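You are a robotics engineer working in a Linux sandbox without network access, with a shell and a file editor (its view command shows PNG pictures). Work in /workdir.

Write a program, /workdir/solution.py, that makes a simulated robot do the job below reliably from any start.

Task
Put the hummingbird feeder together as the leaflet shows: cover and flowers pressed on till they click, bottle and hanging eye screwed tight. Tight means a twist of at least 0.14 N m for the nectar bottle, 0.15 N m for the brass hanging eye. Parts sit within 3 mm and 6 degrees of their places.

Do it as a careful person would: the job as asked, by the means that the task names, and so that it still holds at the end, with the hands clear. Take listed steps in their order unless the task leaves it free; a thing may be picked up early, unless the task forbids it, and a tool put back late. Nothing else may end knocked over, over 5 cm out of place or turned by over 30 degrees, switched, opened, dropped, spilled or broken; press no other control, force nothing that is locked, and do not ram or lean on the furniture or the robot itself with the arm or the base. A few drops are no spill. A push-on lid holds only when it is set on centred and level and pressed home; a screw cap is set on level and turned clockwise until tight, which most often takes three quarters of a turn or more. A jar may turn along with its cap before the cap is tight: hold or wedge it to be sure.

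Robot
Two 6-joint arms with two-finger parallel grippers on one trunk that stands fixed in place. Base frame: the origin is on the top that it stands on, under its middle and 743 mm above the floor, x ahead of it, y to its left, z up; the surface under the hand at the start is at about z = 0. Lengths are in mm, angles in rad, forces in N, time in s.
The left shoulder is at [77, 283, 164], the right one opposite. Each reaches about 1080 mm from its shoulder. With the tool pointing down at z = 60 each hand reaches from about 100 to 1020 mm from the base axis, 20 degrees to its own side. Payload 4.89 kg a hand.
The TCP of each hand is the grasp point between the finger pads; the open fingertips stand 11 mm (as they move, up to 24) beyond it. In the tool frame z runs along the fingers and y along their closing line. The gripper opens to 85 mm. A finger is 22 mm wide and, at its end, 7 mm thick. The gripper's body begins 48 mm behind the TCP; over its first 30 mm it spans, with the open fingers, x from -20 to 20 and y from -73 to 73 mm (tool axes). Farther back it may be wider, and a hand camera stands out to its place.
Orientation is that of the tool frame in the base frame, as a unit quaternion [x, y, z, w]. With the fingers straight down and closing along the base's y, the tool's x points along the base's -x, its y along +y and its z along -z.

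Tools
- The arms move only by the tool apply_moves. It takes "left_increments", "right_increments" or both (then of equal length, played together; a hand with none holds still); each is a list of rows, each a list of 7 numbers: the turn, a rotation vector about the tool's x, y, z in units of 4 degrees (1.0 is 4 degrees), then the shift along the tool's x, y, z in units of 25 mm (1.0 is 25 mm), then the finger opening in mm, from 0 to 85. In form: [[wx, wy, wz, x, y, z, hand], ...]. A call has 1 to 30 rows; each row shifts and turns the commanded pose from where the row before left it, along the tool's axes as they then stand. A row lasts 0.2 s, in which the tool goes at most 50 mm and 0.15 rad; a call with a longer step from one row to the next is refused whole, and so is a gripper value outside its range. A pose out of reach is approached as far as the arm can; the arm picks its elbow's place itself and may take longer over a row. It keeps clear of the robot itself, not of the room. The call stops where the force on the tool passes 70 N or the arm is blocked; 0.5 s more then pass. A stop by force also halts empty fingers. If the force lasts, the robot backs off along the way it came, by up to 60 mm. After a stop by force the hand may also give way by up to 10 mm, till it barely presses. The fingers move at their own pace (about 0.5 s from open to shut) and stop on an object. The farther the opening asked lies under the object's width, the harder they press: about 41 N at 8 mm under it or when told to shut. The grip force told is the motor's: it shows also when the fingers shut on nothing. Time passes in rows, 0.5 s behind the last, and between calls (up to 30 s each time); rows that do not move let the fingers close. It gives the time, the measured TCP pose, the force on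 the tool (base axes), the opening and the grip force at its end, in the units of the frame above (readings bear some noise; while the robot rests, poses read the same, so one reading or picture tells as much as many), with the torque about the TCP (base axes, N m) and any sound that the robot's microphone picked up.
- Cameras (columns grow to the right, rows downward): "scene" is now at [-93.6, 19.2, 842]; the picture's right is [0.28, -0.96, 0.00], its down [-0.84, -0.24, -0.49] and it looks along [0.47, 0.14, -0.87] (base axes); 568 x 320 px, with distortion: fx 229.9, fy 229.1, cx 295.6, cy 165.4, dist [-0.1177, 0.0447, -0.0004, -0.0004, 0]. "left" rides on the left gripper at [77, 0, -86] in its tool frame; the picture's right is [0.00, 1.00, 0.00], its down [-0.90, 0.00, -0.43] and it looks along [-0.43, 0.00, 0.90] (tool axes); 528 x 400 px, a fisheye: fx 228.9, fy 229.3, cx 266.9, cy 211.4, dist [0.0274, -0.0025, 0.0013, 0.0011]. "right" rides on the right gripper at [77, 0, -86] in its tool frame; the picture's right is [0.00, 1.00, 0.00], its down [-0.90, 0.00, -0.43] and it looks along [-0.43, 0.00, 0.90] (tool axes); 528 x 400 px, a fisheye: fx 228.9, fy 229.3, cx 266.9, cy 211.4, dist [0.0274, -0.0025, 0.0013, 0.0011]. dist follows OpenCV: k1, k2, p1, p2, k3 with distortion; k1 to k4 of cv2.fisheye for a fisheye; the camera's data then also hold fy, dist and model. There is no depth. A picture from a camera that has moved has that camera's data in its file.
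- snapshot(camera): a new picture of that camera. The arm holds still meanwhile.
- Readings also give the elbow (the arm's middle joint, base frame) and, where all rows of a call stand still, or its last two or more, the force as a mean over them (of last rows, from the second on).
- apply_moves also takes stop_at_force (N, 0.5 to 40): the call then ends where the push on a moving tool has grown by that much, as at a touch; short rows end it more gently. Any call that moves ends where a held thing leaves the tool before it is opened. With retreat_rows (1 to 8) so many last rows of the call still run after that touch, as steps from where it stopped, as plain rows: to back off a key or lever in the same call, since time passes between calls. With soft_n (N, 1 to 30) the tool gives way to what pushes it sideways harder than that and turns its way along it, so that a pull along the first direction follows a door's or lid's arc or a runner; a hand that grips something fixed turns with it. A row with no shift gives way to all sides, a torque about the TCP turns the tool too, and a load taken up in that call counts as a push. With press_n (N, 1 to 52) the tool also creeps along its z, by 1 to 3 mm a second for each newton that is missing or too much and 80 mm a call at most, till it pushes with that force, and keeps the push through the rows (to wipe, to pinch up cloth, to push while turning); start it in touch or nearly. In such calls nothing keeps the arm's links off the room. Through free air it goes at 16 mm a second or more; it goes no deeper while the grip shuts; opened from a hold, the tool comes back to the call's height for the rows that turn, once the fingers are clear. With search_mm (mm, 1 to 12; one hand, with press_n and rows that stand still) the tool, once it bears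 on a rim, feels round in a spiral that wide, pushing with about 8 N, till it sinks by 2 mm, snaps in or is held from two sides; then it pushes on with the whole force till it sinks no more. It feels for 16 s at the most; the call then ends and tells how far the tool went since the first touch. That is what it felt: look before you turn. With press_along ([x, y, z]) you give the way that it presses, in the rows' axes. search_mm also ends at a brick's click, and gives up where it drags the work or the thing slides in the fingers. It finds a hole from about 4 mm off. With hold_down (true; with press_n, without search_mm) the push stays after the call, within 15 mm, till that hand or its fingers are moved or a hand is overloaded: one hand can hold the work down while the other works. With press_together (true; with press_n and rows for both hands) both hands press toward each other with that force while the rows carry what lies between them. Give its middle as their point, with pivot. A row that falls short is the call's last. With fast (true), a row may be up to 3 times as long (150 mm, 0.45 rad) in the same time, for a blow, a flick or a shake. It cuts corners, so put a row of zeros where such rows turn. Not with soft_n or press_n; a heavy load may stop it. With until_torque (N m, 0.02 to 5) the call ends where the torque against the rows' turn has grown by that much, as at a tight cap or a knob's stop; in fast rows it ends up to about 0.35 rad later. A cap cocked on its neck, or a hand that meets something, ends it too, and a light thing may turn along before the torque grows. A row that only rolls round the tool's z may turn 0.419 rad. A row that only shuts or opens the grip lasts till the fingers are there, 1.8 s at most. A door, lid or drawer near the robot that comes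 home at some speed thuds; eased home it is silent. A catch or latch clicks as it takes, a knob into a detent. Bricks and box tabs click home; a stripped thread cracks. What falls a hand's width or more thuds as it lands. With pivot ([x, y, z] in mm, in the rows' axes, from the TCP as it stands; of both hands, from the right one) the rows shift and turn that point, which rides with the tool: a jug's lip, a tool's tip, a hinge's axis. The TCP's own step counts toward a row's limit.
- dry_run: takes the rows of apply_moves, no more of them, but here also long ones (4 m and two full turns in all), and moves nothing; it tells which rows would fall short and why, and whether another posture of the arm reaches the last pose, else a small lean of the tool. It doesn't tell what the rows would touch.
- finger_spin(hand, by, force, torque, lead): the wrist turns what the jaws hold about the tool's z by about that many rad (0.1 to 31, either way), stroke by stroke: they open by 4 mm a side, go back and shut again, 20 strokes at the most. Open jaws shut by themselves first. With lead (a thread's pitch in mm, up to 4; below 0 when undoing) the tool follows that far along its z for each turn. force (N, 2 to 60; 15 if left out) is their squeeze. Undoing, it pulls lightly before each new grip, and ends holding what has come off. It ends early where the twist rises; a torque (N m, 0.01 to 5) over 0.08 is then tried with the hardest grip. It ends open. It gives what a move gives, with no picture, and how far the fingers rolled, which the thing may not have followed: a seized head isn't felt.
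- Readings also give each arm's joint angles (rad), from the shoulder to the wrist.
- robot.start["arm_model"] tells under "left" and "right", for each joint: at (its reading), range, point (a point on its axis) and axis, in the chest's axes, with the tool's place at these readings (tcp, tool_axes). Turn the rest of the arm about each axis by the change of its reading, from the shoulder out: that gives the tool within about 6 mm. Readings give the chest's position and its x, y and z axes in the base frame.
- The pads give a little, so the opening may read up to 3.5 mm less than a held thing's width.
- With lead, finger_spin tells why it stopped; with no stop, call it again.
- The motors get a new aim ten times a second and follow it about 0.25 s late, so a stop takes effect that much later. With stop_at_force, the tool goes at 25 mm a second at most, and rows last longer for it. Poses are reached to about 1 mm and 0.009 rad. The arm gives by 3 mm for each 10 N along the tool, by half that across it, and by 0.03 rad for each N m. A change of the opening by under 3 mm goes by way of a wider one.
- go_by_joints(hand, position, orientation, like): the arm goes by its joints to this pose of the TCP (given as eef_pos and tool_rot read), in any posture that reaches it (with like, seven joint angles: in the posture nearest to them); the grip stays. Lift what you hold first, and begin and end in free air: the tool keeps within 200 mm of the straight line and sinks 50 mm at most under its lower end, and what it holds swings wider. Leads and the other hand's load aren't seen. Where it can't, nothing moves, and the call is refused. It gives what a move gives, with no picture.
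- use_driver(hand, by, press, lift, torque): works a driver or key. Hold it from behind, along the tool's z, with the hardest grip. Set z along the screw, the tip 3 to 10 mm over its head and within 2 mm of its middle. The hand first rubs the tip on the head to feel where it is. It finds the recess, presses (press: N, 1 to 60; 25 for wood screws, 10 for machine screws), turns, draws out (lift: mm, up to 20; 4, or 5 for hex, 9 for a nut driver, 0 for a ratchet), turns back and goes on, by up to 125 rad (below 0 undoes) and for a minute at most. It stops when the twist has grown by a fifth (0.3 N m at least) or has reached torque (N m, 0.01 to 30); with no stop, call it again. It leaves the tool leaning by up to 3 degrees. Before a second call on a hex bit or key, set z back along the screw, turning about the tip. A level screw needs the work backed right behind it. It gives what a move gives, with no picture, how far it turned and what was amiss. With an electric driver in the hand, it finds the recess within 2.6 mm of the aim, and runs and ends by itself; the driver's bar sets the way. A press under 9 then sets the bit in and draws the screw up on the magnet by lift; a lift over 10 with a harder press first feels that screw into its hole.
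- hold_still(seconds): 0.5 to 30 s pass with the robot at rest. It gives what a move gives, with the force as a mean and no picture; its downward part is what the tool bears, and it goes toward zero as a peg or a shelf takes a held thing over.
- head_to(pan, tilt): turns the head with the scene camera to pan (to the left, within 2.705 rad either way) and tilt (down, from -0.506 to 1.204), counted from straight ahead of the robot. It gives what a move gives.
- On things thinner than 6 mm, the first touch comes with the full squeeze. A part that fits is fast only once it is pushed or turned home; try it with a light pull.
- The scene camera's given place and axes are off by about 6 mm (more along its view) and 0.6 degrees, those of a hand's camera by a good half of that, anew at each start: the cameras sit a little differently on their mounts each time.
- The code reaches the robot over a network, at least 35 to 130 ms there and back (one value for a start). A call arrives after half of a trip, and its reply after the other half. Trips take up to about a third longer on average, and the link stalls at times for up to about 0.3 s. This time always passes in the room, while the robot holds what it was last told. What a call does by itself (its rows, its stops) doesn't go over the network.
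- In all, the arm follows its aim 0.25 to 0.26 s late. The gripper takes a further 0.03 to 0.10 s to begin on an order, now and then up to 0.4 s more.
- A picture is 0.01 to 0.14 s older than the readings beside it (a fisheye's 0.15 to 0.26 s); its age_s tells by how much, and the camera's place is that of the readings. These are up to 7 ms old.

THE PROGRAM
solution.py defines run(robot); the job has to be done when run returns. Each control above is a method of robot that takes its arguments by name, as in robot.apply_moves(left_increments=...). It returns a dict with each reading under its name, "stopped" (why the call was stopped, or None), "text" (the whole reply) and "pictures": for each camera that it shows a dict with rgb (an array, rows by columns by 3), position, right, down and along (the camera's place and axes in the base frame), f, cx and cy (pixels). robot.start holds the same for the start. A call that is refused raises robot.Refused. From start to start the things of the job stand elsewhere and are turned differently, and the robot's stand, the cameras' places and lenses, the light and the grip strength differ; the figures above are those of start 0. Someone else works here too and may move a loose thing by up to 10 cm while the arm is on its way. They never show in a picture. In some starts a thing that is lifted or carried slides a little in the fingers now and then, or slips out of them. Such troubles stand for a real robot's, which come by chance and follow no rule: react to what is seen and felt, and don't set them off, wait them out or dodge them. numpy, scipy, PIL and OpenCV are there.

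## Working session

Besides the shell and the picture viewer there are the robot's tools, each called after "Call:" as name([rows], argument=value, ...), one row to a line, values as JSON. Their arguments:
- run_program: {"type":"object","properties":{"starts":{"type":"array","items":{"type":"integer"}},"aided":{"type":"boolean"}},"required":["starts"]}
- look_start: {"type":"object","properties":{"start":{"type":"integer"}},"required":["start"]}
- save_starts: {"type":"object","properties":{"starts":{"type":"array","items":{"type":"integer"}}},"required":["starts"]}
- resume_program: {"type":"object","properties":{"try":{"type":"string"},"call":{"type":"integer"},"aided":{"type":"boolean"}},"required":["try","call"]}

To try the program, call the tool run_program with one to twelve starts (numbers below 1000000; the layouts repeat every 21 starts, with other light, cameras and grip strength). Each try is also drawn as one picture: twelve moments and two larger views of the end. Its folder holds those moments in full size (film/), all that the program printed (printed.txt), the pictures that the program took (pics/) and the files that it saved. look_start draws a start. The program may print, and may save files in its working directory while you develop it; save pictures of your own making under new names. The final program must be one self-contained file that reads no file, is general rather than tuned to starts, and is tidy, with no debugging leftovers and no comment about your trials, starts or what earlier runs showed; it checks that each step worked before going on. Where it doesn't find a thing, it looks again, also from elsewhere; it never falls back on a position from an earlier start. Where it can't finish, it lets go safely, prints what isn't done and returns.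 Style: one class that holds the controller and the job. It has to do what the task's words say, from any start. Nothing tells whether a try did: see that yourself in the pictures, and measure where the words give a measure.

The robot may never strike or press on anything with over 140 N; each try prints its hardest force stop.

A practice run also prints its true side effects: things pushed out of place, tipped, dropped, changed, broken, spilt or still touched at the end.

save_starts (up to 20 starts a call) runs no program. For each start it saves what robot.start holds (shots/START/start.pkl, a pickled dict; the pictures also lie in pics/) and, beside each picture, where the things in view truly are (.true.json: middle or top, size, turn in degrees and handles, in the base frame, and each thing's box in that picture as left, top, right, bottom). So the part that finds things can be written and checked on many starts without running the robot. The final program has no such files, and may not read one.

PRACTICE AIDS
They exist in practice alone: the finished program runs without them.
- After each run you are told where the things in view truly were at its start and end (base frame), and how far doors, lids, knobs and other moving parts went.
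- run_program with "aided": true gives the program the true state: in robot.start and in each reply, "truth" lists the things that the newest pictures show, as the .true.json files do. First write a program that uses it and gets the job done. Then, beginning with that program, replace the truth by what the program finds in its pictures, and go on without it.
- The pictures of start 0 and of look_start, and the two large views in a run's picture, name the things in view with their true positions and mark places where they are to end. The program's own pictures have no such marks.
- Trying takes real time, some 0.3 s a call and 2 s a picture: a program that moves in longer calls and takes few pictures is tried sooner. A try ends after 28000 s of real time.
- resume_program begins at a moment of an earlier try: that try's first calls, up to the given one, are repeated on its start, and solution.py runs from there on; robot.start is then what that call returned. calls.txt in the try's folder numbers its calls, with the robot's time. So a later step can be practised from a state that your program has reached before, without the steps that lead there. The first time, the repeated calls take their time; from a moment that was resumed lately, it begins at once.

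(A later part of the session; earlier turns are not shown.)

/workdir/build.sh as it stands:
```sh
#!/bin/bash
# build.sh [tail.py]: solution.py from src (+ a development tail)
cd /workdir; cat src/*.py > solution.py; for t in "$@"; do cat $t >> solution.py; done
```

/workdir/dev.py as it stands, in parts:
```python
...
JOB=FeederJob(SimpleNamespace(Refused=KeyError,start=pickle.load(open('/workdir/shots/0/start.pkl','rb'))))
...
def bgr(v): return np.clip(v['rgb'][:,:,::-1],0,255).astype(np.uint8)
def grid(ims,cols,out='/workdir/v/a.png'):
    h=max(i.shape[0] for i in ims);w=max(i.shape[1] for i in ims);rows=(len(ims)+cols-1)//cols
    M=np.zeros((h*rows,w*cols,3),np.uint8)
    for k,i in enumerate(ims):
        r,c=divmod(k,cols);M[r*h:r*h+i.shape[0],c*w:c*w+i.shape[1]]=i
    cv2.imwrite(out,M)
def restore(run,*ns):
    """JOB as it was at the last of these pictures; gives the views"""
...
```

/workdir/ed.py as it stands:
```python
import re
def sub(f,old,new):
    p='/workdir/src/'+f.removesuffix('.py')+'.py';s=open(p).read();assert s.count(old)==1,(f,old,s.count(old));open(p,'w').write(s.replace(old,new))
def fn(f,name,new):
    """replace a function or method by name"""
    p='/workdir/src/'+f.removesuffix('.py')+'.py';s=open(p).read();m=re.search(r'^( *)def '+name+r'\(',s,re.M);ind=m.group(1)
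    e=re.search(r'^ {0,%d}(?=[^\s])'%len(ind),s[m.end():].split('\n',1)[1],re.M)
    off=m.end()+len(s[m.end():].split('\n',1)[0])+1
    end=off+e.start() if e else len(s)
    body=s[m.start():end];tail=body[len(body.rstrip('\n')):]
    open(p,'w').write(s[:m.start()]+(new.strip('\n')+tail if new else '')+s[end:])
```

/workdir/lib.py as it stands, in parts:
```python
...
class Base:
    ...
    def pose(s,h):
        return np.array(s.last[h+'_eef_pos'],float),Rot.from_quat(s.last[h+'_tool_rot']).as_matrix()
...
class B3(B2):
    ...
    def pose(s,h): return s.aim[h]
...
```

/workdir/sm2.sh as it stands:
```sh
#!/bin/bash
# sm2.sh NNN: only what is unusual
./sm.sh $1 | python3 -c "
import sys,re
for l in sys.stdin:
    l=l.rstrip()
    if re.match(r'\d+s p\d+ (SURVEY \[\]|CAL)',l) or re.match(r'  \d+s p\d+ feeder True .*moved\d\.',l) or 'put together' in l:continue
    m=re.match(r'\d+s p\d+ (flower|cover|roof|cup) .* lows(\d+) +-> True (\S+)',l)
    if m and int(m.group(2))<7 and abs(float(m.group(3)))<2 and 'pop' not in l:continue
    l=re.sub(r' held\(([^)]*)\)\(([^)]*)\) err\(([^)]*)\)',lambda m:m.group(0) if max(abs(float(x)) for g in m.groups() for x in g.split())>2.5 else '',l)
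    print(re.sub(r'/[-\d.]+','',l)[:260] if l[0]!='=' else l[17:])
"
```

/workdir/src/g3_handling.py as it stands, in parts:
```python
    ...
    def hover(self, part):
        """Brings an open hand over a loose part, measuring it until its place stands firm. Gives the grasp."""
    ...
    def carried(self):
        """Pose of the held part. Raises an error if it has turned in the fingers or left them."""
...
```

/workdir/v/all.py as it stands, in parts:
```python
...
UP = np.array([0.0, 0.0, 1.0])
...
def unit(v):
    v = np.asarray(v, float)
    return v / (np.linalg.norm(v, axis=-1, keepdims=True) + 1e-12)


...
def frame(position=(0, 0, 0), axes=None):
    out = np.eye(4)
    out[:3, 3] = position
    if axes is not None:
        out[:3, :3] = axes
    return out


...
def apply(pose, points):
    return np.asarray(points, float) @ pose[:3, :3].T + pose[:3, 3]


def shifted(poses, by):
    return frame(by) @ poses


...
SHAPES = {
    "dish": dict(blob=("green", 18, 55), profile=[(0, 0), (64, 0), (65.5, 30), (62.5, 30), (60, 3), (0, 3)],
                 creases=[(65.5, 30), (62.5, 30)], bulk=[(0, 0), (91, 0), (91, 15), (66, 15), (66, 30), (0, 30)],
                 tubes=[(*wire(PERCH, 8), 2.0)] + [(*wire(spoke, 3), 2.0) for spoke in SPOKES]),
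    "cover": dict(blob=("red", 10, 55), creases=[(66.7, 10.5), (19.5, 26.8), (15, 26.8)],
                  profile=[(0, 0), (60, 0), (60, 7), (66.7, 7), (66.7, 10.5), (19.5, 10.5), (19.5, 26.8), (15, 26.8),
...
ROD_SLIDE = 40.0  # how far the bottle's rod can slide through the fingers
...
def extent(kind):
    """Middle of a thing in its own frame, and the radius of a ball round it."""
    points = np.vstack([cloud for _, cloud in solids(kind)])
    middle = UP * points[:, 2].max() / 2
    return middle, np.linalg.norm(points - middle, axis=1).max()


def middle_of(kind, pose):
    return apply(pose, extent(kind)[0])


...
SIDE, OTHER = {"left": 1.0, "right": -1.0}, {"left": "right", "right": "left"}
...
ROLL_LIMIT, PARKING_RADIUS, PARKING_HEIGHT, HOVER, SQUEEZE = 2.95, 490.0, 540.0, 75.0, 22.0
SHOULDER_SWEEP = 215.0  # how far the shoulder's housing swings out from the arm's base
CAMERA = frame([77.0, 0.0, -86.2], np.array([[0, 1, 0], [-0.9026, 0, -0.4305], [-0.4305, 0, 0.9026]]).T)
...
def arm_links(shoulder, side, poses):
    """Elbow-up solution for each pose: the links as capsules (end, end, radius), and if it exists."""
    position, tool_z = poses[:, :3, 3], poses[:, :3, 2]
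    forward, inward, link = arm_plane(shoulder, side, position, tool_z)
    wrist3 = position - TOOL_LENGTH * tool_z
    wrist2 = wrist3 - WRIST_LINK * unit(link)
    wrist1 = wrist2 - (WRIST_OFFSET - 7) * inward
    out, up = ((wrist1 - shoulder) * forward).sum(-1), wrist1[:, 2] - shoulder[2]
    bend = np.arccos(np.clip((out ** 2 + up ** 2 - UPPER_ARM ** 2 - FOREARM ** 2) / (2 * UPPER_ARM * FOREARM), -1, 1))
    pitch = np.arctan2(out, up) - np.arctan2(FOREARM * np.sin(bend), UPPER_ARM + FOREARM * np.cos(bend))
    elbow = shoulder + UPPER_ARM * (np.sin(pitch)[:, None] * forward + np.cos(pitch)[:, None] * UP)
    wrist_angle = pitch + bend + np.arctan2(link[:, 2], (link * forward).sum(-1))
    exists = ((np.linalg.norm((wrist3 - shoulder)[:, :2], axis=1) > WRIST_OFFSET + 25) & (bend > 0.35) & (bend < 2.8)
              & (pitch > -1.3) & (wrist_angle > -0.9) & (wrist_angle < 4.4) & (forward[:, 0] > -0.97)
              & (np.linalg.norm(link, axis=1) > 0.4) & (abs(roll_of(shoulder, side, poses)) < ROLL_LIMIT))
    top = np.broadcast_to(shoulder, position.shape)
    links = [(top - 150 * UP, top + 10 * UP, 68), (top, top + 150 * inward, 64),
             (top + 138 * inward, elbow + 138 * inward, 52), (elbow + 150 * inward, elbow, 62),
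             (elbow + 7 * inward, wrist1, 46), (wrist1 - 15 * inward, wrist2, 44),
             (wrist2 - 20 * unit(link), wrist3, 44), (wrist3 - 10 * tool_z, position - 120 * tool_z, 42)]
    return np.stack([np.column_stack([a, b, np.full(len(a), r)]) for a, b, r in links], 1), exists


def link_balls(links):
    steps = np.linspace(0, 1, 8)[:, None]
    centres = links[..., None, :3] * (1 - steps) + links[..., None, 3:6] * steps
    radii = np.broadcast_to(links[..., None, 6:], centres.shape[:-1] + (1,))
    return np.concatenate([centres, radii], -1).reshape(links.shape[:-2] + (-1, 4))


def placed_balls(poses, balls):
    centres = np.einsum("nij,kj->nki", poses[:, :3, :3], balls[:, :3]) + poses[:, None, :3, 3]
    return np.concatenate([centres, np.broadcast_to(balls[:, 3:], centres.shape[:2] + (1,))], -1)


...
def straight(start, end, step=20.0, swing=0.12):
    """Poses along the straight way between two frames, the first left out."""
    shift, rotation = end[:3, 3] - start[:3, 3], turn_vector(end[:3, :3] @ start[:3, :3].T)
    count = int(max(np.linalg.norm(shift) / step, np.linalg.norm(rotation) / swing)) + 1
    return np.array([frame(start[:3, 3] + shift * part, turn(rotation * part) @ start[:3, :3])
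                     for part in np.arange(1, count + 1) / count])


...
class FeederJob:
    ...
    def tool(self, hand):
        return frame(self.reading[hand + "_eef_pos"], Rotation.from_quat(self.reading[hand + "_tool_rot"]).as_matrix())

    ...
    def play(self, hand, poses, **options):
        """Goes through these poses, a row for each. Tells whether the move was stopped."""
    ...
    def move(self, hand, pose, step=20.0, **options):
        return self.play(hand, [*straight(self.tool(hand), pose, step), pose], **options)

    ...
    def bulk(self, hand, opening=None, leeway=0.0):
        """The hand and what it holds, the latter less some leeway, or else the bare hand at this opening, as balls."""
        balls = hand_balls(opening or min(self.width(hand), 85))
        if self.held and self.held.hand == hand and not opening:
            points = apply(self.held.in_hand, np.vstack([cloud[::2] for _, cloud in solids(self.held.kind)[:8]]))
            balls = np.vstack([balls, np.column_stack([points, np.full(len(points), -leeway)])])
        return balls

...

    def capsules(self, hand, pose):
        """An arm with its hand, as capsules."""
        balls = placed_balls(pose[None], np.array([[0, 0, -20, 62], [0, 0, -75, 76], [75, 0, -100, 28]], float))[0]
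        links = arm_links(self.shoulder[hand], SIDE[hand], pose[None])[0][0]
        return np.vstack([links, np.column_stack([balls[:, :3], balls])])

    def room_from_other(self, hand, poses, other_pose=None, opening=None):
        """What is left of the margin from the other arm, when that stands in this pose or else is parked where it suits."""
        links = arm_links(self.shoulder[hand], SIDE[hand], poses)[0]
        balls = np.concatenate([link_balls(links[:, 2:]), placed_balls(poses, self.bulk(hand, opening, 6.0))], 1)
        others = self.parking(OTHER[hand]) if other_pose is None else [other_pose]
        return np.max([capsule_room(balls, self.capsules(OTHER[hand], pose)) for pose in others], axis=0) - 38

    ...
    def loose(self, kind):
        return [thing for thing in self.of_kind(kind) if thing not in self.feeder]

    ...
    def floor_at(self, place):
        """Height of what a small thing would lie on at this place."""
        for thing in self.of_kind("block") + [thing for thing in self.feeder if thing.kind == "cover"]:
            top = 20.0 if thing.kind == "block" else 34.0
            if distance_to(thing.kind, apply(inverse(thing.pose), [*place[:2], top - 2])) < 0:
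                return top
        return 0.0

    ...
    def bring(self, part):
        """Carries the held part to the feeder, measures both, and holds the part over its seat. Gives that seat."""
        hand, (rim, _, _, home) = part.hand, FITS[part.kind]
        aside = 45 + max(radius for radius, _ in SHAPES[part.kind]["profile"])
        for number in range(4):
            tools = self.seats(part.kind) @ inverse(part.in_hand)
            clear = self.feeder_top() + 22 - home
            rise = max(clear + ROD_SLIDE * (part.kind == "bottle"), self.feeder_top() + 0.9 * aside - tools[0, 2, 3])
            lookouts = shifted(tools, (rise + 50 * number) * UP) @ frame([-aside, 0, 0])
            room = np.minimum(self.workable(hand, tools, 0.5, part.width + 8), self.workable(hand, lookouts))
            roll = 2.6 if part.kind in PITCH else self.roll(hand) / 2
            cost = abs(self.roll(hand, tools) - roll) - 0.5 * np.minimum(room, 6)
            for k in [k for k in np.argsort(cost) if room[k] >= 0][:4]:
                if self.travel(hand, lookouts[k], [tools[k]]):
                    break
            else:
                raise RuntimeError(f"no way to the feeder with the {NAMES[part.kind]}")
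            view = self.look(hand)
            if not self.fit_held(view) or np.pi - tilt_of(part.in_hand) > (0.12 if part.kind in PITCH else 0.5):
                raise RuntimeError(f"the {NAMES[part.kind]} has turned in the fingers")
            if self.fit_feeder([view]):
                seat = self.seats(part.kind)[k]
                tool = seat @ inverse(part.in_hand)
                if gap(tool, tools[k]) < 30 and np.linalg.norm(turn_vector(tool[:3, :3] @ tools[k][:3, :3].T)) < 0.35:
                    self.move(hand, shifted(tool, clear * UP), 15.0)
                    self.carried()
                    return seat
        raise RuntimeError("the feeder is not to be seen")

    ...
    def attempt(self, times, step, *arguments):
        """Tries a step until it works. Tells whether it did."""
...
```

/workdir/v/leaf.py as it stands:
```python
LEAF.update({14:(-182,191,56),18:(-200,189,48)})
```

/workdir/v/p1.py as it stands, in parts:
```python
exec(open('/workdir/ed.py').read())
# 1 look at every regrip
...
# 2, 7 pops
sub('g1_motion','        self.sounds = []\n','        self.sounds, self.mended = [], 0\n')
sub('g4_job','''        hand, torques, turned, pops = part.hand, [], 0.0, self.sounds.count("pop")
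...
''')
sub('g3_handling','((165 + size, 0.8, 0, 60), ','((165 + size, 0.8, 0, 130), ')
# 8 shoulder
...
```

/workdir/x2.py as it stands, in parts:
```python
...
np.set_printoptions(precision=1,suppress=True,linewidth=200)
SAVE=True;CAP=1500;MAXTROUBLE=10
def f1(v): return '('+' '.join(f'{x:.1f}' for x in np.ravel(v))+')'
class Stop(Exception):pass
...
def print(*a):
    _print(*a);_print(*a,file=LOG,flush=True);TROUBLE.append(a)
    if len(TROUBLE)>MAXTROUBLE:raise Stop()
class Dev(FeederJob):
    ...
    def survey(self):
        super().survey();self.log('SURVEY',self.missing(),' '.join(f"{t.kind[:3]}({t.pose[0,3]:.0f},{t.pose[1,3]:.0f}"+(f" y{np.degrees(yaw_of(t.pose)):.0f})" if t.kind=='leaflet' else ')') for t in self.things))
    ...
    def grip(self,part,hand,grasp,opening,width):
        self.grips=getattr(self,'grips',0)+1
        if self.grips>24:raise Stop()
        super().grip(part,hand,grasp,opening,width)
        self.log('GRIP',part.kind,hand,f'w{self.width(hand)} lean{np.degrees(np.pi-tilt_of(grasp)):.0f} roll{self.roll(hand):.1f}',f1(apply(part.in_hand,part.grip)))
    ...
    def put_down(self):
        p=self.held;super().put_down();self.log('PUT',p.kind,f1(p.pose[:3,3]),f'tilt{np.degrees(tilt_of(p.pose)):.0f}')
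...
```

```bash
cd /workdir && ./sm2.sh 055 | cut -c1-220
```

```text
055_start214
  122s p20 rec flower 1 True (92.5 18.7 3.1) tilt51 moved68.8 err(0.7 0.7 0.6) t51
144s p22 flower r w27.5 lean37 t51 PUT flower (190.3 213.9 1.6) tilt0
  220s p29 feeder True (228.1 36.3) moved15.0 err(-9.9 1.3 -0.6) t0 dyaw1
  224s p30 feeder True (237.5 43.0) moved11.6 err(-0.5 8.0 -0.6) t0 dyaw0
  228s p31 feeder True (247.8 36.1) moved12.4 err(9.8 1.1 -0.6) t0 dyaw0
264s p34 flower l w25.9 lean43 t180 PUT flower (451.9 33.3 13.5) tilt92
313s p38 flower r w27.6 lean14 t51 PUT flower (454.6 -20.5 0.9) tilt0
492s p53 roof r w25.2 lean11 held(-0.2 -0.1 1.6)(0.1 24.5 -0.1) err(-0.7 -0.8 0.5) t24 PUT roof (126.3 225.2 2.8) tilt1
534s p56 bottle r w5.6 lean0 t0
  !! The nectar bottle holds against 0.22 N m. lows2 .13 .14 .18 .11 .25 .23 -> True 0.3 @624
753s p71 eye r w6.3 lean0 t0 dyaw-0
  !! The hanging eye holds against 0.20 N m. lows2 .07 .10 .14 .09 .20 .17 .15 .23 -> True -0.2 @894
055_start215
  80s p15 rec cover 1 False (359.9 379.2 0.0) tilt0 moved0.0 err(-3.1 -1.8 -0.6) t0 dyaw-28
  !! Trying again: the fingers did not shut on the feeding flower
  266s p35 rec flower 1 True (169.0 -89.4 3.1) tilt51 moved82.7 err(-0.0 -0.3 0.6) t51
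282s p37 flower r w27.6 lean14 t51 PUT flower (170.1 -96.9 0.1) tilt0
357s p44 cup r w46.7 lean11 t0 PUT cup (268.7 378.6 0.8) tilt0
417s p47 eye r w6.0 lean23 t2 dyaw2 PUT eye (459.2 47.4 2.1) tilt0
454s p50 bottle r w5.4 lean0 t1
  !! The nectar bottle holds against 0.21 N m. lows1 .17 .17 .22 .23 -> True 0.1 @542
696s p69 eye r w5.9 lean0
  698s p69 STOP stopped in row 8 (right hand): the held thing left the tool; the commanded pose is now the measured one
  !! Trying again: the hanging eye slipped out of the fingers
716s p71 eye r w5.9 lean0 t0 dyaw0
  !! The hanging eye holds against 0.21 N m. lows6 .09 .06 .11 .14 .13 .19 .22 .23 -> True -0.6 @888
055_start235
230s p30 flower l w25.8 lean43 t180 PUT flower (413.4 40.8 13.2) tilt91
278s p34 flower r w27.4 lean25 t51 PUT flower (449.5 -21.2 0.3) tilt0
476s p50 roof r w25.5 lean11 held(0.5 0.0 1.6)(0.1 24.9 -0.1) err(-0.2 0.2 0.6) t25 PUT roof (126.6 226.1 3.1) tilt0
517s p53 bottle r w5.4 lean0 t0
  !! The nectar bottle holds against 0.22 N m. lows1 .15 .14 .17 .24 .26 -> True -0.0 @603
735s p68 eye r w6.0 lean0 t0 dyaw-0
  !! The hanging eye holds against 0.21 N m. lows2 .06 .12 .08 .15 .18 .15 .17 .20 .26 -> True 0.2 @883
055_start236
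236s p29 flower r w27.8 lean0 held(1.7 0.0 -2.8)(0.0 -0.0 0.0) err(-0.0 -1.0 2.5) t1 ['snap'] lows8  -> True 2.2 @286
355s p37 eye r w6.4 lean23 held(-1.1 -0.0 -2.9)(-0.0 0.0 -0.0) err(1.3 -1.5 2.4) t0 dyaw-2 PUT eye (59.0 215.8 3.1) tilt0
394s p40 bottle r w5.6 lean0 t1
  !! The nectar bottle holds against 0.21 N m. lows1 .14 .19 .19 .25 -> True 0.2 @484
619s p55 cup r w46.9 lean11 t0 lows12  -> True -0.7 @685
709s p59 eye r w6.0 lean0 t2 dyaw-0
  !! The hanging eye holds against 0.21 N m. lows2 .11 .11 .09 .12 .16 .14 .20 .21 .22 -> True -0.5 @859
055_start257
103s p16 cover r w38.8 lean0
  106s p16 STOP stopped in row 8 (right hand): the held thing left the tool; the commanded pose is now the measured one
  !! Trying again: the feeder cover slipped out of the fingers
342s p39 eye r w5.9 lean23 t2 dyaw2 PUT eye (458.7 48.0 2.4) tilt0
380s p42 bottle r w5.6 lean0 t0
  !! The nectar bottle holds against 0.21 N m. lows1 .15 .20 .27 -> True 0.1 @463
638s p61 eye r w6.0 lean0 t0 dyaw-0 t0 dyaw-0
  !! The hanging eye holds against 0.21 N m. lows16 .09 .06 .03 .10 .11 .15 .20 .17 .19 .17 .21 .15 .24 -> True -1.5 @864
055_start278
334s p37 eye r w6.2 lean23 t1 dyaw-1 PUT eye (455.9 47.3 2.0) tilt0
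368s p40 bottle r w5.4 lean0 t0
  !! The nectar bottle holds against 0.23 N m. lows1 .14 .20 .22 .26 -> True 0.3 @458
618s p59 eye r w6.1 lean0 t0 dyaw-0
  !! The hanging eye holds against 0.21 N m. lows2 .06 .08 .10 .11 .15 .16 .21 .20 .22 -> True -0.3 @768
```

```bash
cd /workdir && grep -n -B3 -A4 "GRIP roof" runs/055_start214/log.txt | head -12 | cut -c1-170; grep -h -A1 "GRIP roof.*lean[1-9]" runs/0[345]*/log.txt | grep -v "^--" | cut -c1-130; python3 - <<'E'
exec(open('/workdir/dev.py').read())
V=restore('055_start214',52,53,54);grid([bgr(v) for v in V],3)
for v in V:print(v['tool'][:3,3],v['tool'][:3,2],v['tool'][:3,0])
print(JOB.tool('left')[:3,3])
E
```

```text
88-456s r410 c222 p51 INSPECT flower True 0.4 err(-2.0 0.8 -0.4) t0 [('dish', -87.0), ('cover', -87.0)]
89-480s r426 c227 p52  rec roof 1 True (211.9 451.2 0.0) tilt0 moved1.7 err(0.9 1.2 -0.8) t0
90-483s r430 c231 p53  rec roof 2 True (211.5 451.0 -0.0) tilt0 moved0.5 err(0.5 1.0 -0.8) t0
91:492s r436 c236 p53 GRIP roof right w25.2 lean11 roll1.2 (0.1 0.0 21.0)
92-494s r440 c238 p54  held roof shift (-0.2 -0.1 1.6) deg (0.1 24.5 -0.1) err(-0.7 -0.8 0.5) t24
93-513s r464 c242 p54   low f2.5 (126.3 225.2 2.8) stop (-0.6 -0.4 -0.4)
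94-517s r467 c244 p54 PUT roof (126.3 225.2 2.8) tilt1
95-522s r474 c246 p55  rec bottle 1 True (410.5 -138.7 0.0) tilt0 moved0.5 err(0.5 0.3 0.0) t0
--
124-624s r585 c302 p61 INSPECT bottle True 0.3 err(0.4 0.2 0.3) t0 [('dish', -93.0), ('cover', -93.0)]
125-629s r589 c304 p62  rec roof 1 True (126.4 225.7 0.0) tilt0 moved0.5 err(0.4 0.7 -0.8) t0
126-650s r606 c309 p63  rec roof 2 True (126.3 225.6 -0.0) tilt0 moved0.1 err(0.3 0.6 -0.8) t0
632s r709 c281 p58 GRIP roof right w25.4 lean11 roll1.2 (-0.0 0.0 20.7)
639s r719 c284 p59  held roof shift (0.7 -0.0 3.2) deg (0.1 -0.0 -0.0) err(-0.1 5.4 -2.8) t26
520s r635 c259 p52 GRIP roof left w26.2 lean11 roll2.3 (-0.3 0.0 20.1)
528s r645 c262 p53  held roof shift (-0.5 -0.4 -0.0) deg (0.3 0.2 -0.0) err(0.2 0.1 0.3) t0
550s r701 c265 p56 GRIP roof left w23.9 lean11 roll2.5 (-0.2 0.0 20.5)
559s r714 c268 p57  held roof shift (0.1 -0.1 -0.1) deg (0.3 0.1 -0.1) err(-0.2 -0.3 -0.6) t0
700s r995 c304 p60 GRIP roof right w25.4 lean11 roll1.2 (-0.2 0.0 20.9)
707s r1007 c307 p61  held roof shift (0.2 -0.1 1.3) deg (2.1 21.7 -1.0) err(-0.3 0.4 0.3) t22
456s r657 c217 p46 GRIP roof right w23.8 lean11 roll0.7 (0.2 0.0 20.5)
463s r669 c220 p47  held roof shift (-0.3 0.1 -0.1) deg (0.3 0.1 -0.1) err(0.1 -0.1 -0.6) t0
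453s r642 c213 p46 GRIP roof left w25.0 lean11 roll2.5 (-0.3 0.0 20.2)
462s r654 c216 p47  held roof shift (-2.1 0.0 0.6) deg (0.2 -0.2 -0.0) err(0.9 0.6 -0.5) t0
588s r805 c280 p57 GRIP roof left w24.1 lean11 roll2.5 (-0.1 0.0 20.9)
597s r817 c283 p58  held roof shift (0.8 0.3 -0.0) deg (0.1 0.3 -0.0) err(0.2 0.3 -0.3) t0
447s r648 c200 p46 GRIP roof left w23.9 lean11 roll2.5 (0.1 0.0 20.1)
455s r661 c203 p47  held roof shift (0.0 0.0 -0.4) deg (-0.1 0.2 0.0) err(0.2 0.0 -0.5) t0
530s r854 c234 p54 GRIP roof left w25.8 lean11 roll2.3 (-0.8 0.0 20.6)
538s r869 c237 p55  held roof shift (-0.3 0.2 0.0) deg (0.0 -0.0 -0.0) err(0.1 0.8 -0.7) t0
537s r869 c240 p53 GRIP roof left w25.0 lean11 roll2.5 (-0.0 0.0 20.7)
546s r887 c243 p54  held roof shift (-0.4 -0.1 -0.2) deg (-0.1 0.0 0.0) err(0.9 -0.1 -0.3) t0
488s r794 c217 p49 GRIP roof right w24.0 lean11 roll0.7 (0.9 0.0 20.7)
495s r808 c220 p50  held roof shift (-0.4 0.2 0.0) deg (0.1 0.1 -0.0) err(-0.5 -0.0 -0.2) t0
594s r986 c280 p57 GRIP roof left w23.7 lean11 roll2.5 (-0.4 0.0 20.5)
602s r1003 c283 p58  held roof shift (0.7 0.3 -0.1) deg (0.0 0.3 0.0) err(-0.1 0.3 -0.2) t0
464s r792 c201 p46 GRIP roof left w24.3 lean11 roll2.5 (-0.2 0.0 20.9)
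473s r810 c204 p47  held roof shift (0.1 -0.1 0.2) deg (0.2 0.0 -0.0) err(0.1 0.3 -1.1) t0
566s r826 c268 p55 GRIP roof left w26.0 lean11 roll-0.9 (0.6 0.0 20.0)
575s r837 c271 p56  held roof shift (-1.2 -0.2 -0.1) deg (-0.0 -0.0 0.0) err(-0.4 0.1 -0.4) t0
487s r713 c226 p47 GRIP roof left w24.0 lean11 roll2.5 (-0.1 0.0 20.7)
495s r731 c229 p48  held roof shift (-1.0 0.1 0.2) deg (0.0 -0.0 -0.1) err(0.4 0.7 -0.8) t0
492s r436 c236 p53 GRIP roof right w25.2 lean11 roll1.2 (0.1 0.0 21.0)
494s r440 c238 p54  held roof shift (-0.2 -0.1 1.6) deg (0.1 24.5 -0.1) err(-0.7 -0.8 0.5) t24
476s r423 c228 p50 GRIP roof right w25.5 lean11 roll1.2 (-0.1 0.0 20.5)
478s r427 c230 p51  held roof shift (0.5 0.0 1.6) deg (0.1 24.9 -0.1) err(-0.2 0.2 0.6) t25
[229.3 384.4 128.9] [-0.09  0.34 -0.94] [ 0.24 -0.9  -0.35]
[225.4 438.1 122.1] [-0.14  0.14 -0.98] [ 0.7  -0.69 -0.2 ]
[221.  440.3 116.9] [-0.14  0.14 -0.98] [ 0.7  -0.69 -0.2 ]
[500.6 205.6 541. ]
```

View /workdir/v/a.png

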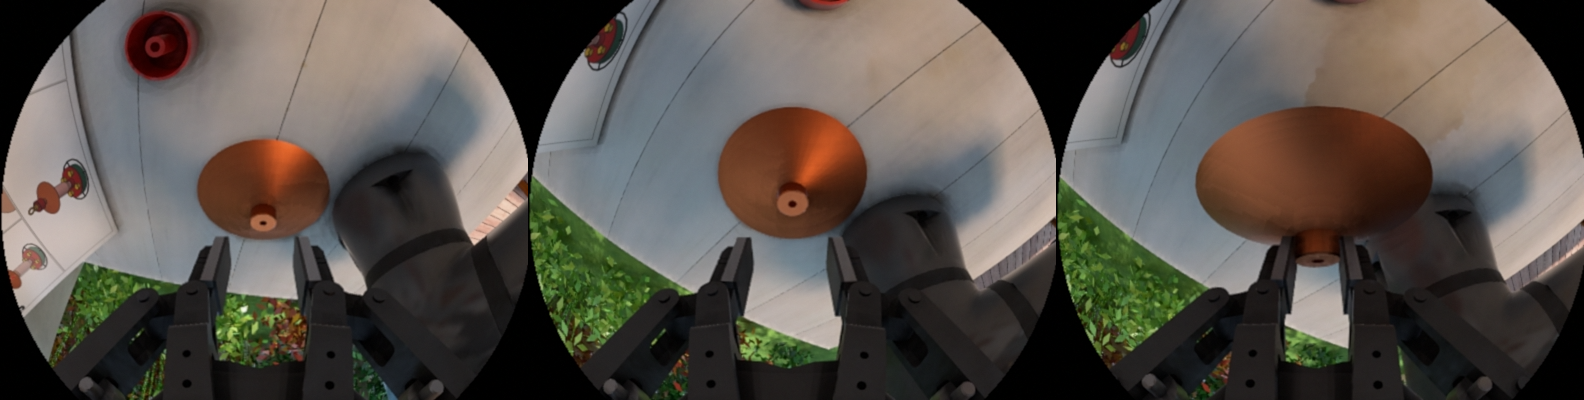

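```bash
cd /workdir && python3 - <<'E'
exec(open('/workdir/ed.py').read())
fn('g3_handling','pick_up','''
    def clear_of_base(self, part):
        """The shift that takes a part away from the nearer arm's base, if it all but touches that."""
        offset = min(((part.pose[:3, 3] - shoulder) * [1, 1, 0] for shoulder in self.shoulder.values()), key=np.linalg.norm)
        return unit(offset) * np.clip(BASE_RADIUS + radius_of(part.kind) - np.linalg.norm(offset), 0, 20)

    def pick_up(self, part):
        """Grips a loose part, lifts it clear and draws back the way the hand came."""
        try:
            self.grip(part, *self.hover(part))
            self.vacated.append(middle_of(part.kind, part.pose) * [1, 1, 0])
            part.shunned.clear()
            if self.clear_of_base(part).any():
                self.move(part.hand, shifted(self.tool(part.hand), self.clear_of_base(part) + 2 * UP), 4.0, stop_at_force=4.0)
            start = self.tool(part.hand)
            raised = shifted(start, (12 + self.floor_at(part.pose[:3, 3]) + ROD_SLIDE * (part.kind == "bottle")) * UP)
            self.play(part.hand, [*straight(start, raised, 6.0), *straight(raised, raised @ frame(-55 * UP), 12.0)])
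            self.carried()
        except RuntimeError:
            part.tries += 1
            raise
''')
sub('b_parts','''def middle_of(''','''def radius_of(kind):
    return max(radius for radius, _ in SHAPES[kind]["profile"])


def middle_of(''')
sub('g4_job','45 + max(radius for radius, _ in SHAPES[part.kind]["profile"])','45 + radius_of(part.kind)')
sub('d_arm','''SHOULDER_SWEEP = 215.0  # how far the shoulder's housing swings out from the arm's base''','''BASE_RADIUS, SHOULDER_SWEEP = 100.0, 215.0  # the room that an arm's base and its swinging shoulder housing take up''')
E
grep -H " rec .*moved\([3-9][0-9]\|[0-9][0-9][0-9]\)\." runs/0{29,3[0-9],40,41,42,46,47,5[0-9]}*/log.txt | sed 's/runs.//;s/.log.txt//;s/ r[0-9]* c[0-9]*//' | cut -c1-120; grep -H "left the tool" runs/0{29,3[0-9],40,41,42,46,47,5[0-9]}*/log.txt -B1 | grep -v "^--" | sed 's/runs.//;s/.log.txt//;s/ r[0-9]* c[0-9]*//' | cut -c1-70
cat > x17.py <<'E'

class Dev2(Dev):
    def assemble(self):
        self.survey();self.attempt(2,self.mount,'cover')
        self.pick_up(self.loose('roof')[0]);self.put_down();raise Stop()
def run(robot):
    try:Dev2(robot).run()
    except Stop:_print('capped')
    except Exception:_print(traceback.format_exc()[-1500:])
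E
rm -f log.txt; ./build.sh x2.py x17.py
```

```text
029_start35:101s p15  rec cover 1 True (63.9 -93.1 -0.0) tilt0 moved90.8 err(0.9 -0.1 -0.6) t0 dyaw-0
036_start60:285s p35  rec flower 1 True (279.6 60.9 33.3) tilt0 moved227.8 err(4.6 3.9 7.6) t0
036_start60:289s p36  rec flower 1 True (210.9 65.0 32.0) tilt0 moved68.9 err(-0.1 -0.0 6.2) t0
037_start43:313s p34  rec flower 1 True (390.0 -54.7 12.3) tilt87 moved57.5 err(-0.7 -0.9 0.8) t86
037_start44:234s p27  rec flower 1 True (184.2 -207.8 3.1) tilt51 moved78.3 err(1.1 1.5 0.6) t51
037_start55:308s p33  rec flower 1 True (325.9 -192.1 0.0) tilt0 moved56.7 err(-0.1 1.9 1.3) t51
037_start56:553s p51  rec cup 1 True (388.8 -150.7 0.0) tilt0 moved85.4 err(0.8 0.3 0.0) t0
037_start60:116s p15  rec cover 1 True (70.5 -56.4 -0.0) tilt0 moved54.9 err(0.5 -0.4 -0.6) t0 dyaw0
037_start70:176s p21  rec flower 1 True (433.9 -76.0 -0.0) tilt0 moved46.6 err(-2.1 -6.0 1.2) t51
037_start70:397s p42  rec flower 1 True (390.8 -70.1 -0.0) tilt0 moved85.9 err(1.8 -3.1 -1.8) t86
038_start78:513s p48  rec cup 1 True (182.2 -137.8 0.0) tilt0 moved66.3 err(0.2 0.2 0.0) t0
038_start83:137s p18  rec cover 1 True (93.6 203.6 -0.0) tilt0 moved61.5 err(0.6 0.6 -0.6) t0 dyaw-0
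042_start58:399s p44  rec bottle 1 True (295.0 186.3 0.0) tilt0 moved38.6 err(20.0 35.3 -41.0) t0
042_start58:413s p47  rec bottle 1 True (299.8 196.2 -0.0) tilt0 moved34.0 err(24.8 45.2 -40.0) t0
042_start58:416s p48  rec bottle 1 True (284.3 161.3 -0.0) tilt0 moved38.1 err(9.3 10.3 -40.0) t0
042_start58:428s p50  rec bottle 1 True (244.7 197.7 0.0) tilt0 moved51.6 err(-30.3 46.7 -40.0) t0
042_start58:431s p51  rec bottle 1 True (281.6 155.0 -0.0) tilt0 moved56.4 err(6.6 4.0 -41.0) t0
042_start58:443s p53  rec bottle 1 True (328.9 149.5 0.0) tilt0 moved47.0 err(53.9 -1.5 -40.0) t0
042_start58:445s p54  rec bottle 1 True (294.0 153.7 -0.0) tilt0 moved35.2 err(19.0 2.7 -40.0) t0
042_start58:458s p56  rec bottle 1 True (300.5 197.7 0.0) tilt0 moved47.6 err(25.5 46.7 -40.0) t0
042_start58:461s p57  rec bottle 1 True (288.2 164.3 -0.0) tilt0 moved35.5 err(13.2 13.3 -40.0) t0
042_start58:475s p59  rec bottle 1 True (245.8 192.3 0.0) tilt0 moved45.9 err(-29.2 41.3 -40.0) t0
042_start58:478s p60  rec bottle 1 True (281.9 155.9 -0.0) tilt0 moved51.3 err(6.9 3.9 -41.0) t0
042_start58:491s p62  rec bottle 1 True (329.1 149.0 0.0) tilt0 moved47.8 err(54.1 -3.0 -40.0) t0
042_start58:497s p64  rec bottle 1 True (295.5 191.4 0.0) tilt0 moved54.1 err(20.5 39.4 -40.0) t0
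042_start58:505s p66  rec bottle 1 True (241.5 186.9 -0.0) tilt0 moved54.2 err(-33.5 35.9 -41.0) t0
042_start58:529s p71  rec bottle 1 True (291.4 155.1 -0.0) tilt0 moved91.0 err(16.4 4.1 -41.0) t0
042_start63:138s p17  rec cover 1 True (351.2 292.1 0.0) tilt0 moved55.9 err(-0.8 -0.9 -0.6) t0 dyaw-1
042_start75:440s p46  rec bottle 1 True (461.8 116.0 0.0) tilt0 moved42.5 err(33.8 34.0 -45.0) t4
042_start75:457s p49  rec bottle 1 True (472.7 125.5 0.0) tilt0 moved47.0 err(44.7 44.5 -44.0) t4
042_start75:459s p50  rec bottle 1 True (440.2 92.5 -0.0) tilt0 moved46.3 err(12.2 11.5 -44.0) t4
042_start75:472s p52  rec bottle 1 True (416.1 130.4 0.0) tilt0 moved44.6 err(-11.9 49.4 -44.0) t4
042_start75:475s p53  rec bottle 1 True (444.6 88.8 0.0) tilt0 moved50.4 err(16.6 7.8 -45.0) t4
042_start75:487s p55  rec bottle 1 True (495.7 64.2 0.0) tilt0 moved58.3 err(67.7 -16.8 -44.0) t4
042_start75:489s p56  rec bottle 1 True (439.4 93.2 -0.0) tilt0 moved63.4 err(11.4 12.2 -44.0) t4
042_start75:501s p58  rec bottle 1 True (474.9 129.0 -0.0) tilt0 moved54.7 err(46.9 48.0 -44.0) t4
042_start75:504s p59  rec bottle 1 True (439.8 89.0 -0.0) tilt0 moved53.2 err(11.8 8.0 -44.0) t4
042_start75:516s p61  rec bottle 1 True (410.3 148.7 0.0) tilt0 moved63.8 err(-17.7 67.7 -44.0) t4
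042_start75:519s p62  rec bottle 1 True (443.2 84.3 0.0) tilt0 moved72.3 err(15.2 3.3 -44.0) t4
042_start75:531s p64  rec bottle 1 True (498.4 62.1 0.0) tilt0 moved62.7 err(70.4 -18.9 -44.0) t4
042_start75:534s p65  rec bottle 1 True (439.4 93.1 0.0) tilt0 moved66.6 err(11.4 12.1 -44.0) t4
042_start75:546s p67  rec bottle 1 True (475.2 127.3 0.0) tilt0 moved52.4 err(47.2 46.3 -44.0) t4
042_start75:549s p68  rec bottle 1 True (441.0 91.4 -0.0) tilt0 moved49.6 err(13.0 10.4 -44.0) t4
042_start75:561s p70  rec bottle 1 True (412.9 142.6 0.0) tilt0 moved56.9 err(-15.1 61.6 -44.0) t4
042_start75:564s p71  rec bottle 1 True (441.9 86.7 0.0) tilt0 moved63.0 err(13.9 4.7 -45.0) t4
042_start75:577s p73  rec bottle 1 True (499.0 62.5 0.0) tilt0 moved65.5 err(71.0 -19.5 -44.0) t4
042_start75:579s p74  rec bottle 1 True (437.9 94.0 -0.0) tilt0 moved68.8 err(9.9 12.0 -44.0) t4
042_start79:360s p41  rec bottle 1 True (39.4 195.5 -0.0) tilt0 moved43.2 err(-11.6 41.5 -41.0) t0
042_start79:367s p42  rec bottle 1 True (54.3 167.5 -0.0) tilt0 moved31.7 err(3.3 13.5 -41.0) t0
042_start79:372s p44  rec bottle 1 True (48.4 209.5 -0.0) tilt0 moved42.4 err(-2.6 55.5 -41.0) t0
042_start79:375s p45  rec bottle 1 True (55.9 167.6 -0.0) tilt0 moved42.6 err(4.9 13.6 -41.0) t0
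042_start79:382s p47  rec bottle 1 True (7.7 192.2 0.0) tilt0 moved54.1 err(-43.3 38.2 -41.0) t0
042_start89:634s p57  rec bottle 1 True (31.6 219.4 -0.0) tilt0 moved67.1 err(-0.4 70.4 -53.0) t15
046_start112:834s p72  rec eye 1 True (338.8 420.1 13.5) tilt105 moved66.8 err(1.0 -1.1 0.0) t104 dyaw-2
046_start120:583s p52  rec cup 1 True (206.7 -212.3 -0.0) tilt0 moved41.9 err(12.7 15.7 -0.0) t0
050_start214:447s p49  rec flower 1 True (52.8 -69.1 3.1) tilt51 moved46.1 err(-0.1 0.1 0.6) t51
050_start215:301s p37  rec flower 1 True (132.5 -140.3 3.1) tilt51 moved85.8 err(1.3 1.7 0.6) t51
055_start214:122s p20  rec flower 1 True (92.5 18.7 3.1) tilt51 moved68.8 err(0.7 0.7 0.6) t51
055_start215:266s p35  rec flower 1 True (169.0 -89.4 3.1) tilt51 moved82.7 err(-0.0 -0.3 0.6) t51
032_start45-108s p16 GRIP cover right w40.1 lean0 roll0.1 (0.0 0.0 15.
032_start45:111s p16 STOP stopped in row 8 (right hand): the held thin
035_start28-129s p16 GRIP cover right w39.1 lean0 roll-0.0 (0.5 0.0 16
035_start28:132s p16 STOP stopped in row 8 (right hand): the held thin
036_start58-123s p16 GRIP cover right w39.3 lean0 roll-0.0 (0.4 0.0 15
036_start58:125s p16 STOP stopped in row 8 (right hand): the held thin
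038_start66-457s p46 GRIP roof left w24.1 lean0 roll0.1 (-0.6 0.0 18.4
038_start66:460s p46 STOP stopped in row 8 (left hand): the held thing
041_start71-546s p39  feeder True (315.5 44.0) moved0.6 err(0.5 0.0 -0
041_start71:554s p39 STOP stopped in row 3 (right hand): the held thin
041_start79-543s p38 HEARD ['pop']
041_start79:543s p38 STOP stopped in row 3 (right hand): the held thin
042_start58-126s p16 GRIP cover right w39.2 lean0 roll-0.0 (-0.4 0.0 1
042_start58:129s p16 STOP stopped in row 8 (right hand): the held thin
046_start112-812s p70 GRIP eye left w6.3 lean0 roll0.3 (-0.1 0.0 12.7)
046_start112:817s p70 STOP stopped in row 10 (left hand): the held thi
046_start118-658s p59 GRIP eye left w6.1 lean0 roll1.2 (0.1 0.0 12.9)
046_start118:661s p59 STOP stopped in row 8 (left hand): the held thin
046_start120-521s p47 GRIP roof right w24.3 lean0 roll-0.8 (-0.1 0.0 1
046_start120:524s p47 STOP stopped in row 2 (right hand): the held thi
047_start118-122s p16 GRIP cover right w39.9 lean0 roll-0.0 (0.1 0.0 1
047_start118:126s p16 STOP stopped in row 3 (right hand): the held thi
055_start215-696s p69 GRIP eye right w5.9 lean0 roll0.9 (-0.1 0.0 13.3
055_start215:698s p69 STOP stopped in row 8 (right hand): the held thi
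055_start257-103s p16 GRIP cover right w38.8 lean0 roll-0.0 (-0.3 0.0 
055_start257:106s p16 STOP stopped in row 8 (right hand): the held thi
```

Call:
run_program(starts=[235], aided=true)

```text
start 235: the program ran to its end; ended at 182 s after 79 calls; force stops 0; side effects: hb roof is still touched; picture: runs/056_start235/film.png
truly, at the start (base frame, mm): nectar dish middle [238.0, 35.0, 15.0], turned -87.0 degrees; copper rain roof middle [211.0, 450.0, 18.0], turned 171.0 degrees; ant moat cup middle [318.0, 315.0, 14.0], turned -141.0 degrees; feeder cover middle [159.0, 260.0, 14.0], turned -102.0 degrees; feeding flower middle [98.0, -183.0, 10.0], turned -146.0 degrees; feeding flower middle [95.0, -50.0, 10.0], turned -170.0 degrees; feeding flower middle [78.0, -208.0, 10.0], turned -102.0 degrees; nectar bottle middle [410.0, -139.0, 96.0], turned -172.0 degrees; brass hanging eye middle [310.0, 205.0, 23.0], turned -93.0 degrees; leaflet middle [504.0, 352.0, 133.0], turned -86.0 degrees
truly, at the end (base frame, mm): nectar dish middle [238.0, 35.0, 15.0], turned -88.0 degrees; copper rain roof middle [499.0, -208.0, 509.0], turned 46.0 degrees; ant moat cup middle [318.0, 315.0, 14.0], turned -141.0 degrees; feeder cover middle [238.0, 35.0, 37.0], turned -88.0 degrees; feeding flower middle [124.0, -293.0, 10.0], turned -153.0 degrees; feeding flower middle [98.0, -183.0, 10.0], turned -146.0 degrees; feeding flower middle [95.0, -50.0, 10.0], turned -170.0 degrees; feeding flower middle [78.0, -208.0, 10.0], turned -102.0 degrees; nectar bottle middle [410.0, -139.0, 96.0], turned -172.0 degrees; brass hanging eye middle [310.0, 205.0, 23.0], turned -93.0 degrees
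Not done: the left arm was held up on its way
```

```bash
cd /workdir && tail -6 runs/056*/log.txt | cut -c1-150
```

```text
120s r152 c59 p20  rec roof 1 True (210.9 451.1 0.0) tilt0 moved4.9 err(-0.1 1.1 -0.8) t0
148s r181 c67 p21  rec roof 2 True (211.1 451.0 -0.0) tilt0 moved0.2 err(0.1 1.0 -0.8) t0
156s r193 c71 p21 GRIP roof right w25.6 lean11 roll1.2 (-0.6 0.0 20.8)
160s r201 c74 p22  held roof shift (0.2 -0.0 -0.1) deg (0.0 0.0 -0.2) err(-0.0 0.5 0.0) t0
163s r207 c75 p22 NOTE left hand out of reach, approached as far as the arm can: row 10 (row 10: the arm would meet the other arm; short by 36.0 mm an
Not done: the left arm was held up on its way
```

```bash
cd /workdir && python3 - <<'E'
exec(open('/workdir/ed.py').read())
fn('g1_motion','capsules','''
    def capsules(self, hand, pose):
        """An arm with its hand and what that holds, as capsules."""
        balls = placed_balls(pose[None], np.array([[0, 0, -20, 62], [0, 0, -75, 76], [75, 0, -100, 28]], float))[0]
        capsules = [arm_links(self.shoulder[hand], SIDE[hand], pose[None])[0][0], np.column_stack([balls[:, :3], balls])]
        if self.held and self.held.hand == hand:
            ends = apply(pose @ self.held.in_hand, np.outer([0, 2], extent(self.held.kind)[0]))
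            capsules.append([*ends.flat, radius_of(self.held.kind)])
        return np.vstack(capsules)
''')
sub('g1_motion','balls = np.concatenate([link_balls(links[:, 2:]), placed_balls(poses, self.bulk(hand, opening, 6.0))], 1)','balls = np.concatenate([link_balls(links[:, 1:]), placed_balls(poses, self.bulk(hand, opening, 6.0))], 1)')
E
export OMP_NUM_THREADS=1; (seq 0 20; seq 42 62) | xargs -P 2 -n 3 python3 fake.py | sort -n | cut -c1-230
```

```text
0 t632 cpu11 coR flR flR flR flL roR11 h0 >(300,320) boR roR cuR eyR
1 t660 cpu11 coR flR flR44 h1 >(403,139) flR flR flR boR roL cuR11 eyL
2 t642 cpu12 coR flR flR flR flR cuR23 h0 >(139,152) boR roL cuR eyR
3 t614 cpu10 coR flR flR flR flR boR roL cuR eyR
4 t786 cpu18 coR flR11 flR43 >(117,166) flR2 >(138,226) flR32 h0 >(190,214) flR flL flL11 roR11 h-0 >(181,248) boR roR cuR eyR
5 t710 cpu13 coR flR flR flR flR eyR23 h0 >(458,47) boR roL cuR11 eyR
6 t645 cpu10 coR flR flR flR flR roL11 h0 >(437,369) boR roR cuL eyR
7 t734 cpu21 coR flR flL32 h3 >(437,4) flR flR25 h0 >(497,25) flR flR cuR11 h-0 >(93,192) boR roL cuR eyL
8 t609 cpu13 coR flR flR flR flL boR roL cuR eyR
9 t649 cpu11 coR flR flR flR flL25 h0 >(481,-7) flR boR roL cuR eyR
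10 t622 cpu10 coR11 flR flR flR flR boR roL cuR eyR
11 t653 cpu12 coR flR flR flR flR cuR23 h0 >(232,270) boR roL cuR eyR
12 t626 cpu11 coR flR flR flR flR boR roL cuL eyR
13 t657 cpu14 coR flR flR flR flR cuR23 h0 >(111,151) boR roL cuR eyL
14 t602 cpu8 coR flR flR flR flR eyR11 h-0 >(363,-70) boR roR cuR11 eyR
15 t595 cpu7 coR flR flR flR flR eyR23 h0 >(370,-161) boR roR cuR eyR
16 t686 cpu19 coR flR flR flR flL32 h0 >(170,-74) flR roL11 h0 >(328,367) boR roR cuR eyR
17 t652 cpu13 coR flR flR flR flR roL11 h-0 >(359,371) boR roR cuR eyL
18 t566 cpu6 coR flR flR flR flR boR roR cuR eyR
19 t661 cpu20 coR flR flR flR flR cuR23 h-0 >(97,170) boR roL cuR eyL
20 t623 cpu9 coR flR flR flR flR boR roL cuR eyR
42 t632 cpu11 coR flR flR flR ~fl(261,-288) flL roR11 h0 >(300,320) ~bo(442,49) boR roR cuR eyR
43 t659 cpu11 coR ~fl(514,213) flR ~fl(417,212) flR flR44 h1 >(403,139) flR ~fl(146,-125) flR ~bo(525,-69) boR roL cuR11 eyL
44 t654 cpu11 ~co(330,395) coR flR flR flR flR cuR23 h0 >(139,152) boR roL cuR ~ey(454,341) eyR
45 t614 cpu9 coR flR flR flR flR boR roL cuR eyR
46 t829 cpu15 coR ~fl(170,-346) flR11 flR43 >(117,166) flR2 >(138,226) flR32 h0 >(190,214) flR flL flL11 roR11 h-0 >(181,248) boR ~ro(145,289) roR cuR ~ey(293,138) eyR11 h0 >(410,-139) eyR
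47 t709 cpu13 coR flR flR ~fl(406,-201) flR ~fl(461,-250) flR eyR23 h0 >(458,47) boR roL cuR11 ~ey(509,49) eyR
48 t645 cpu10 coR flR flR flR flR roL11 h0 >(437,369) boR roR cuL eyR
49 t735 cpu20 coR flR flL32 h3 >(437,4) flR flR25 h0 >(497,25) flR flR cuR11 h-0 >(93,192) ~bo(166,-96) boR roL cuR eyL
50 t647 cpu14 coR flR flR flR ~fl(109,-186) flL boR roL ~cu(47,149) cuL ~ey(150,292) eyR11 h-0 >(127,152) eyR
51 t654 cpu11 coR ~fl(457,292) flR ~fl(483,232) flR flR flL25 h0 >(481,-7) flR boR ~ro(188,674) roL ~cu(254,350) cuR eyR
52 t621 cpu10 coR11 flR flR ~fl(259,58) flR ~fl(154,-65) flR ~bo(425,-187) boR roL cuR ~ey(450,323) eyR
53 t670 cpu11 ~co(280,387) coR ~fl(518,24) flR flR flR ~fl(184,-240) flL cuR23 h0 >(280,387) ~bo(582,-128) boR ~ro(341,599) roL ~cu(368,383) cuR eyR
54 t630 cpu11 ~co(364,372) coR ~fl(123,-46) flR11 ~fl(332,-241) flR flR flR ~bo(403,116) boR ~ro(245,628) roL ~cu(416,515) cuL ~ey(448,247) eyR
55 t676 cpu14 coR flR ~fl(132,-224) flR flR flL cuR23 h0 >(111,151) ~bo(111,1) boR ~ro(435,702) roL cuR eyL
56 t605 cpu7 coR ~fl(315,437) flR flR flR ~fl(266,359) flR eyR11 h-0 >(363,-70) ~bo(513,115) boR ~ro(-90,-176) roR cuR11 eyR
57 t596 cpu7 coR flR flR ~fl(555,196) flR flR eyR23 h0 >(370,-161) ~bo(440,-1) boR roR cuR eyR
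58 t721 cpu15 ~di(189,105) coR flR ~fl(379,173) flR flR flL32 h0 >(132,-108) flR roL11 h0 >(305,340) eyR h0 >(379,173) boR roR ~cu(513,320) cuR eyR
59 t649 cpu13 coR flR ~fl(421,-188) flR ~fl(472,-139) flR flR roL11 h-0 >(359,371) ~bo(498,211) boR roR ~cu(115,133) cuR ~ey(421,512) eyL
60 t613 cpu7 ~co(97,-147) coR flR flR flR flR boR ~ro(-41,-146) roR cuR ~ey(169,200) eyR11 h0 >(395,-127) eyR
61 t675 cpu18 coR flR flR flR flR cuR23 h-0 >(97,170) boR roL cuR ~ey(441,370) eyR
62 t622 cpu10 coR flR flR ~fl(157,43) flR ~fl(400,-17) flR boR roL cuR eyR
```

```bash
cd /workdir && rm -f log.txt; sed -i 's/CAP=1500/CAP=2000/;s/self.grips>24/self.grips>30/' x2.py; ./build.sh x2.py
```

```text
(no output)
```

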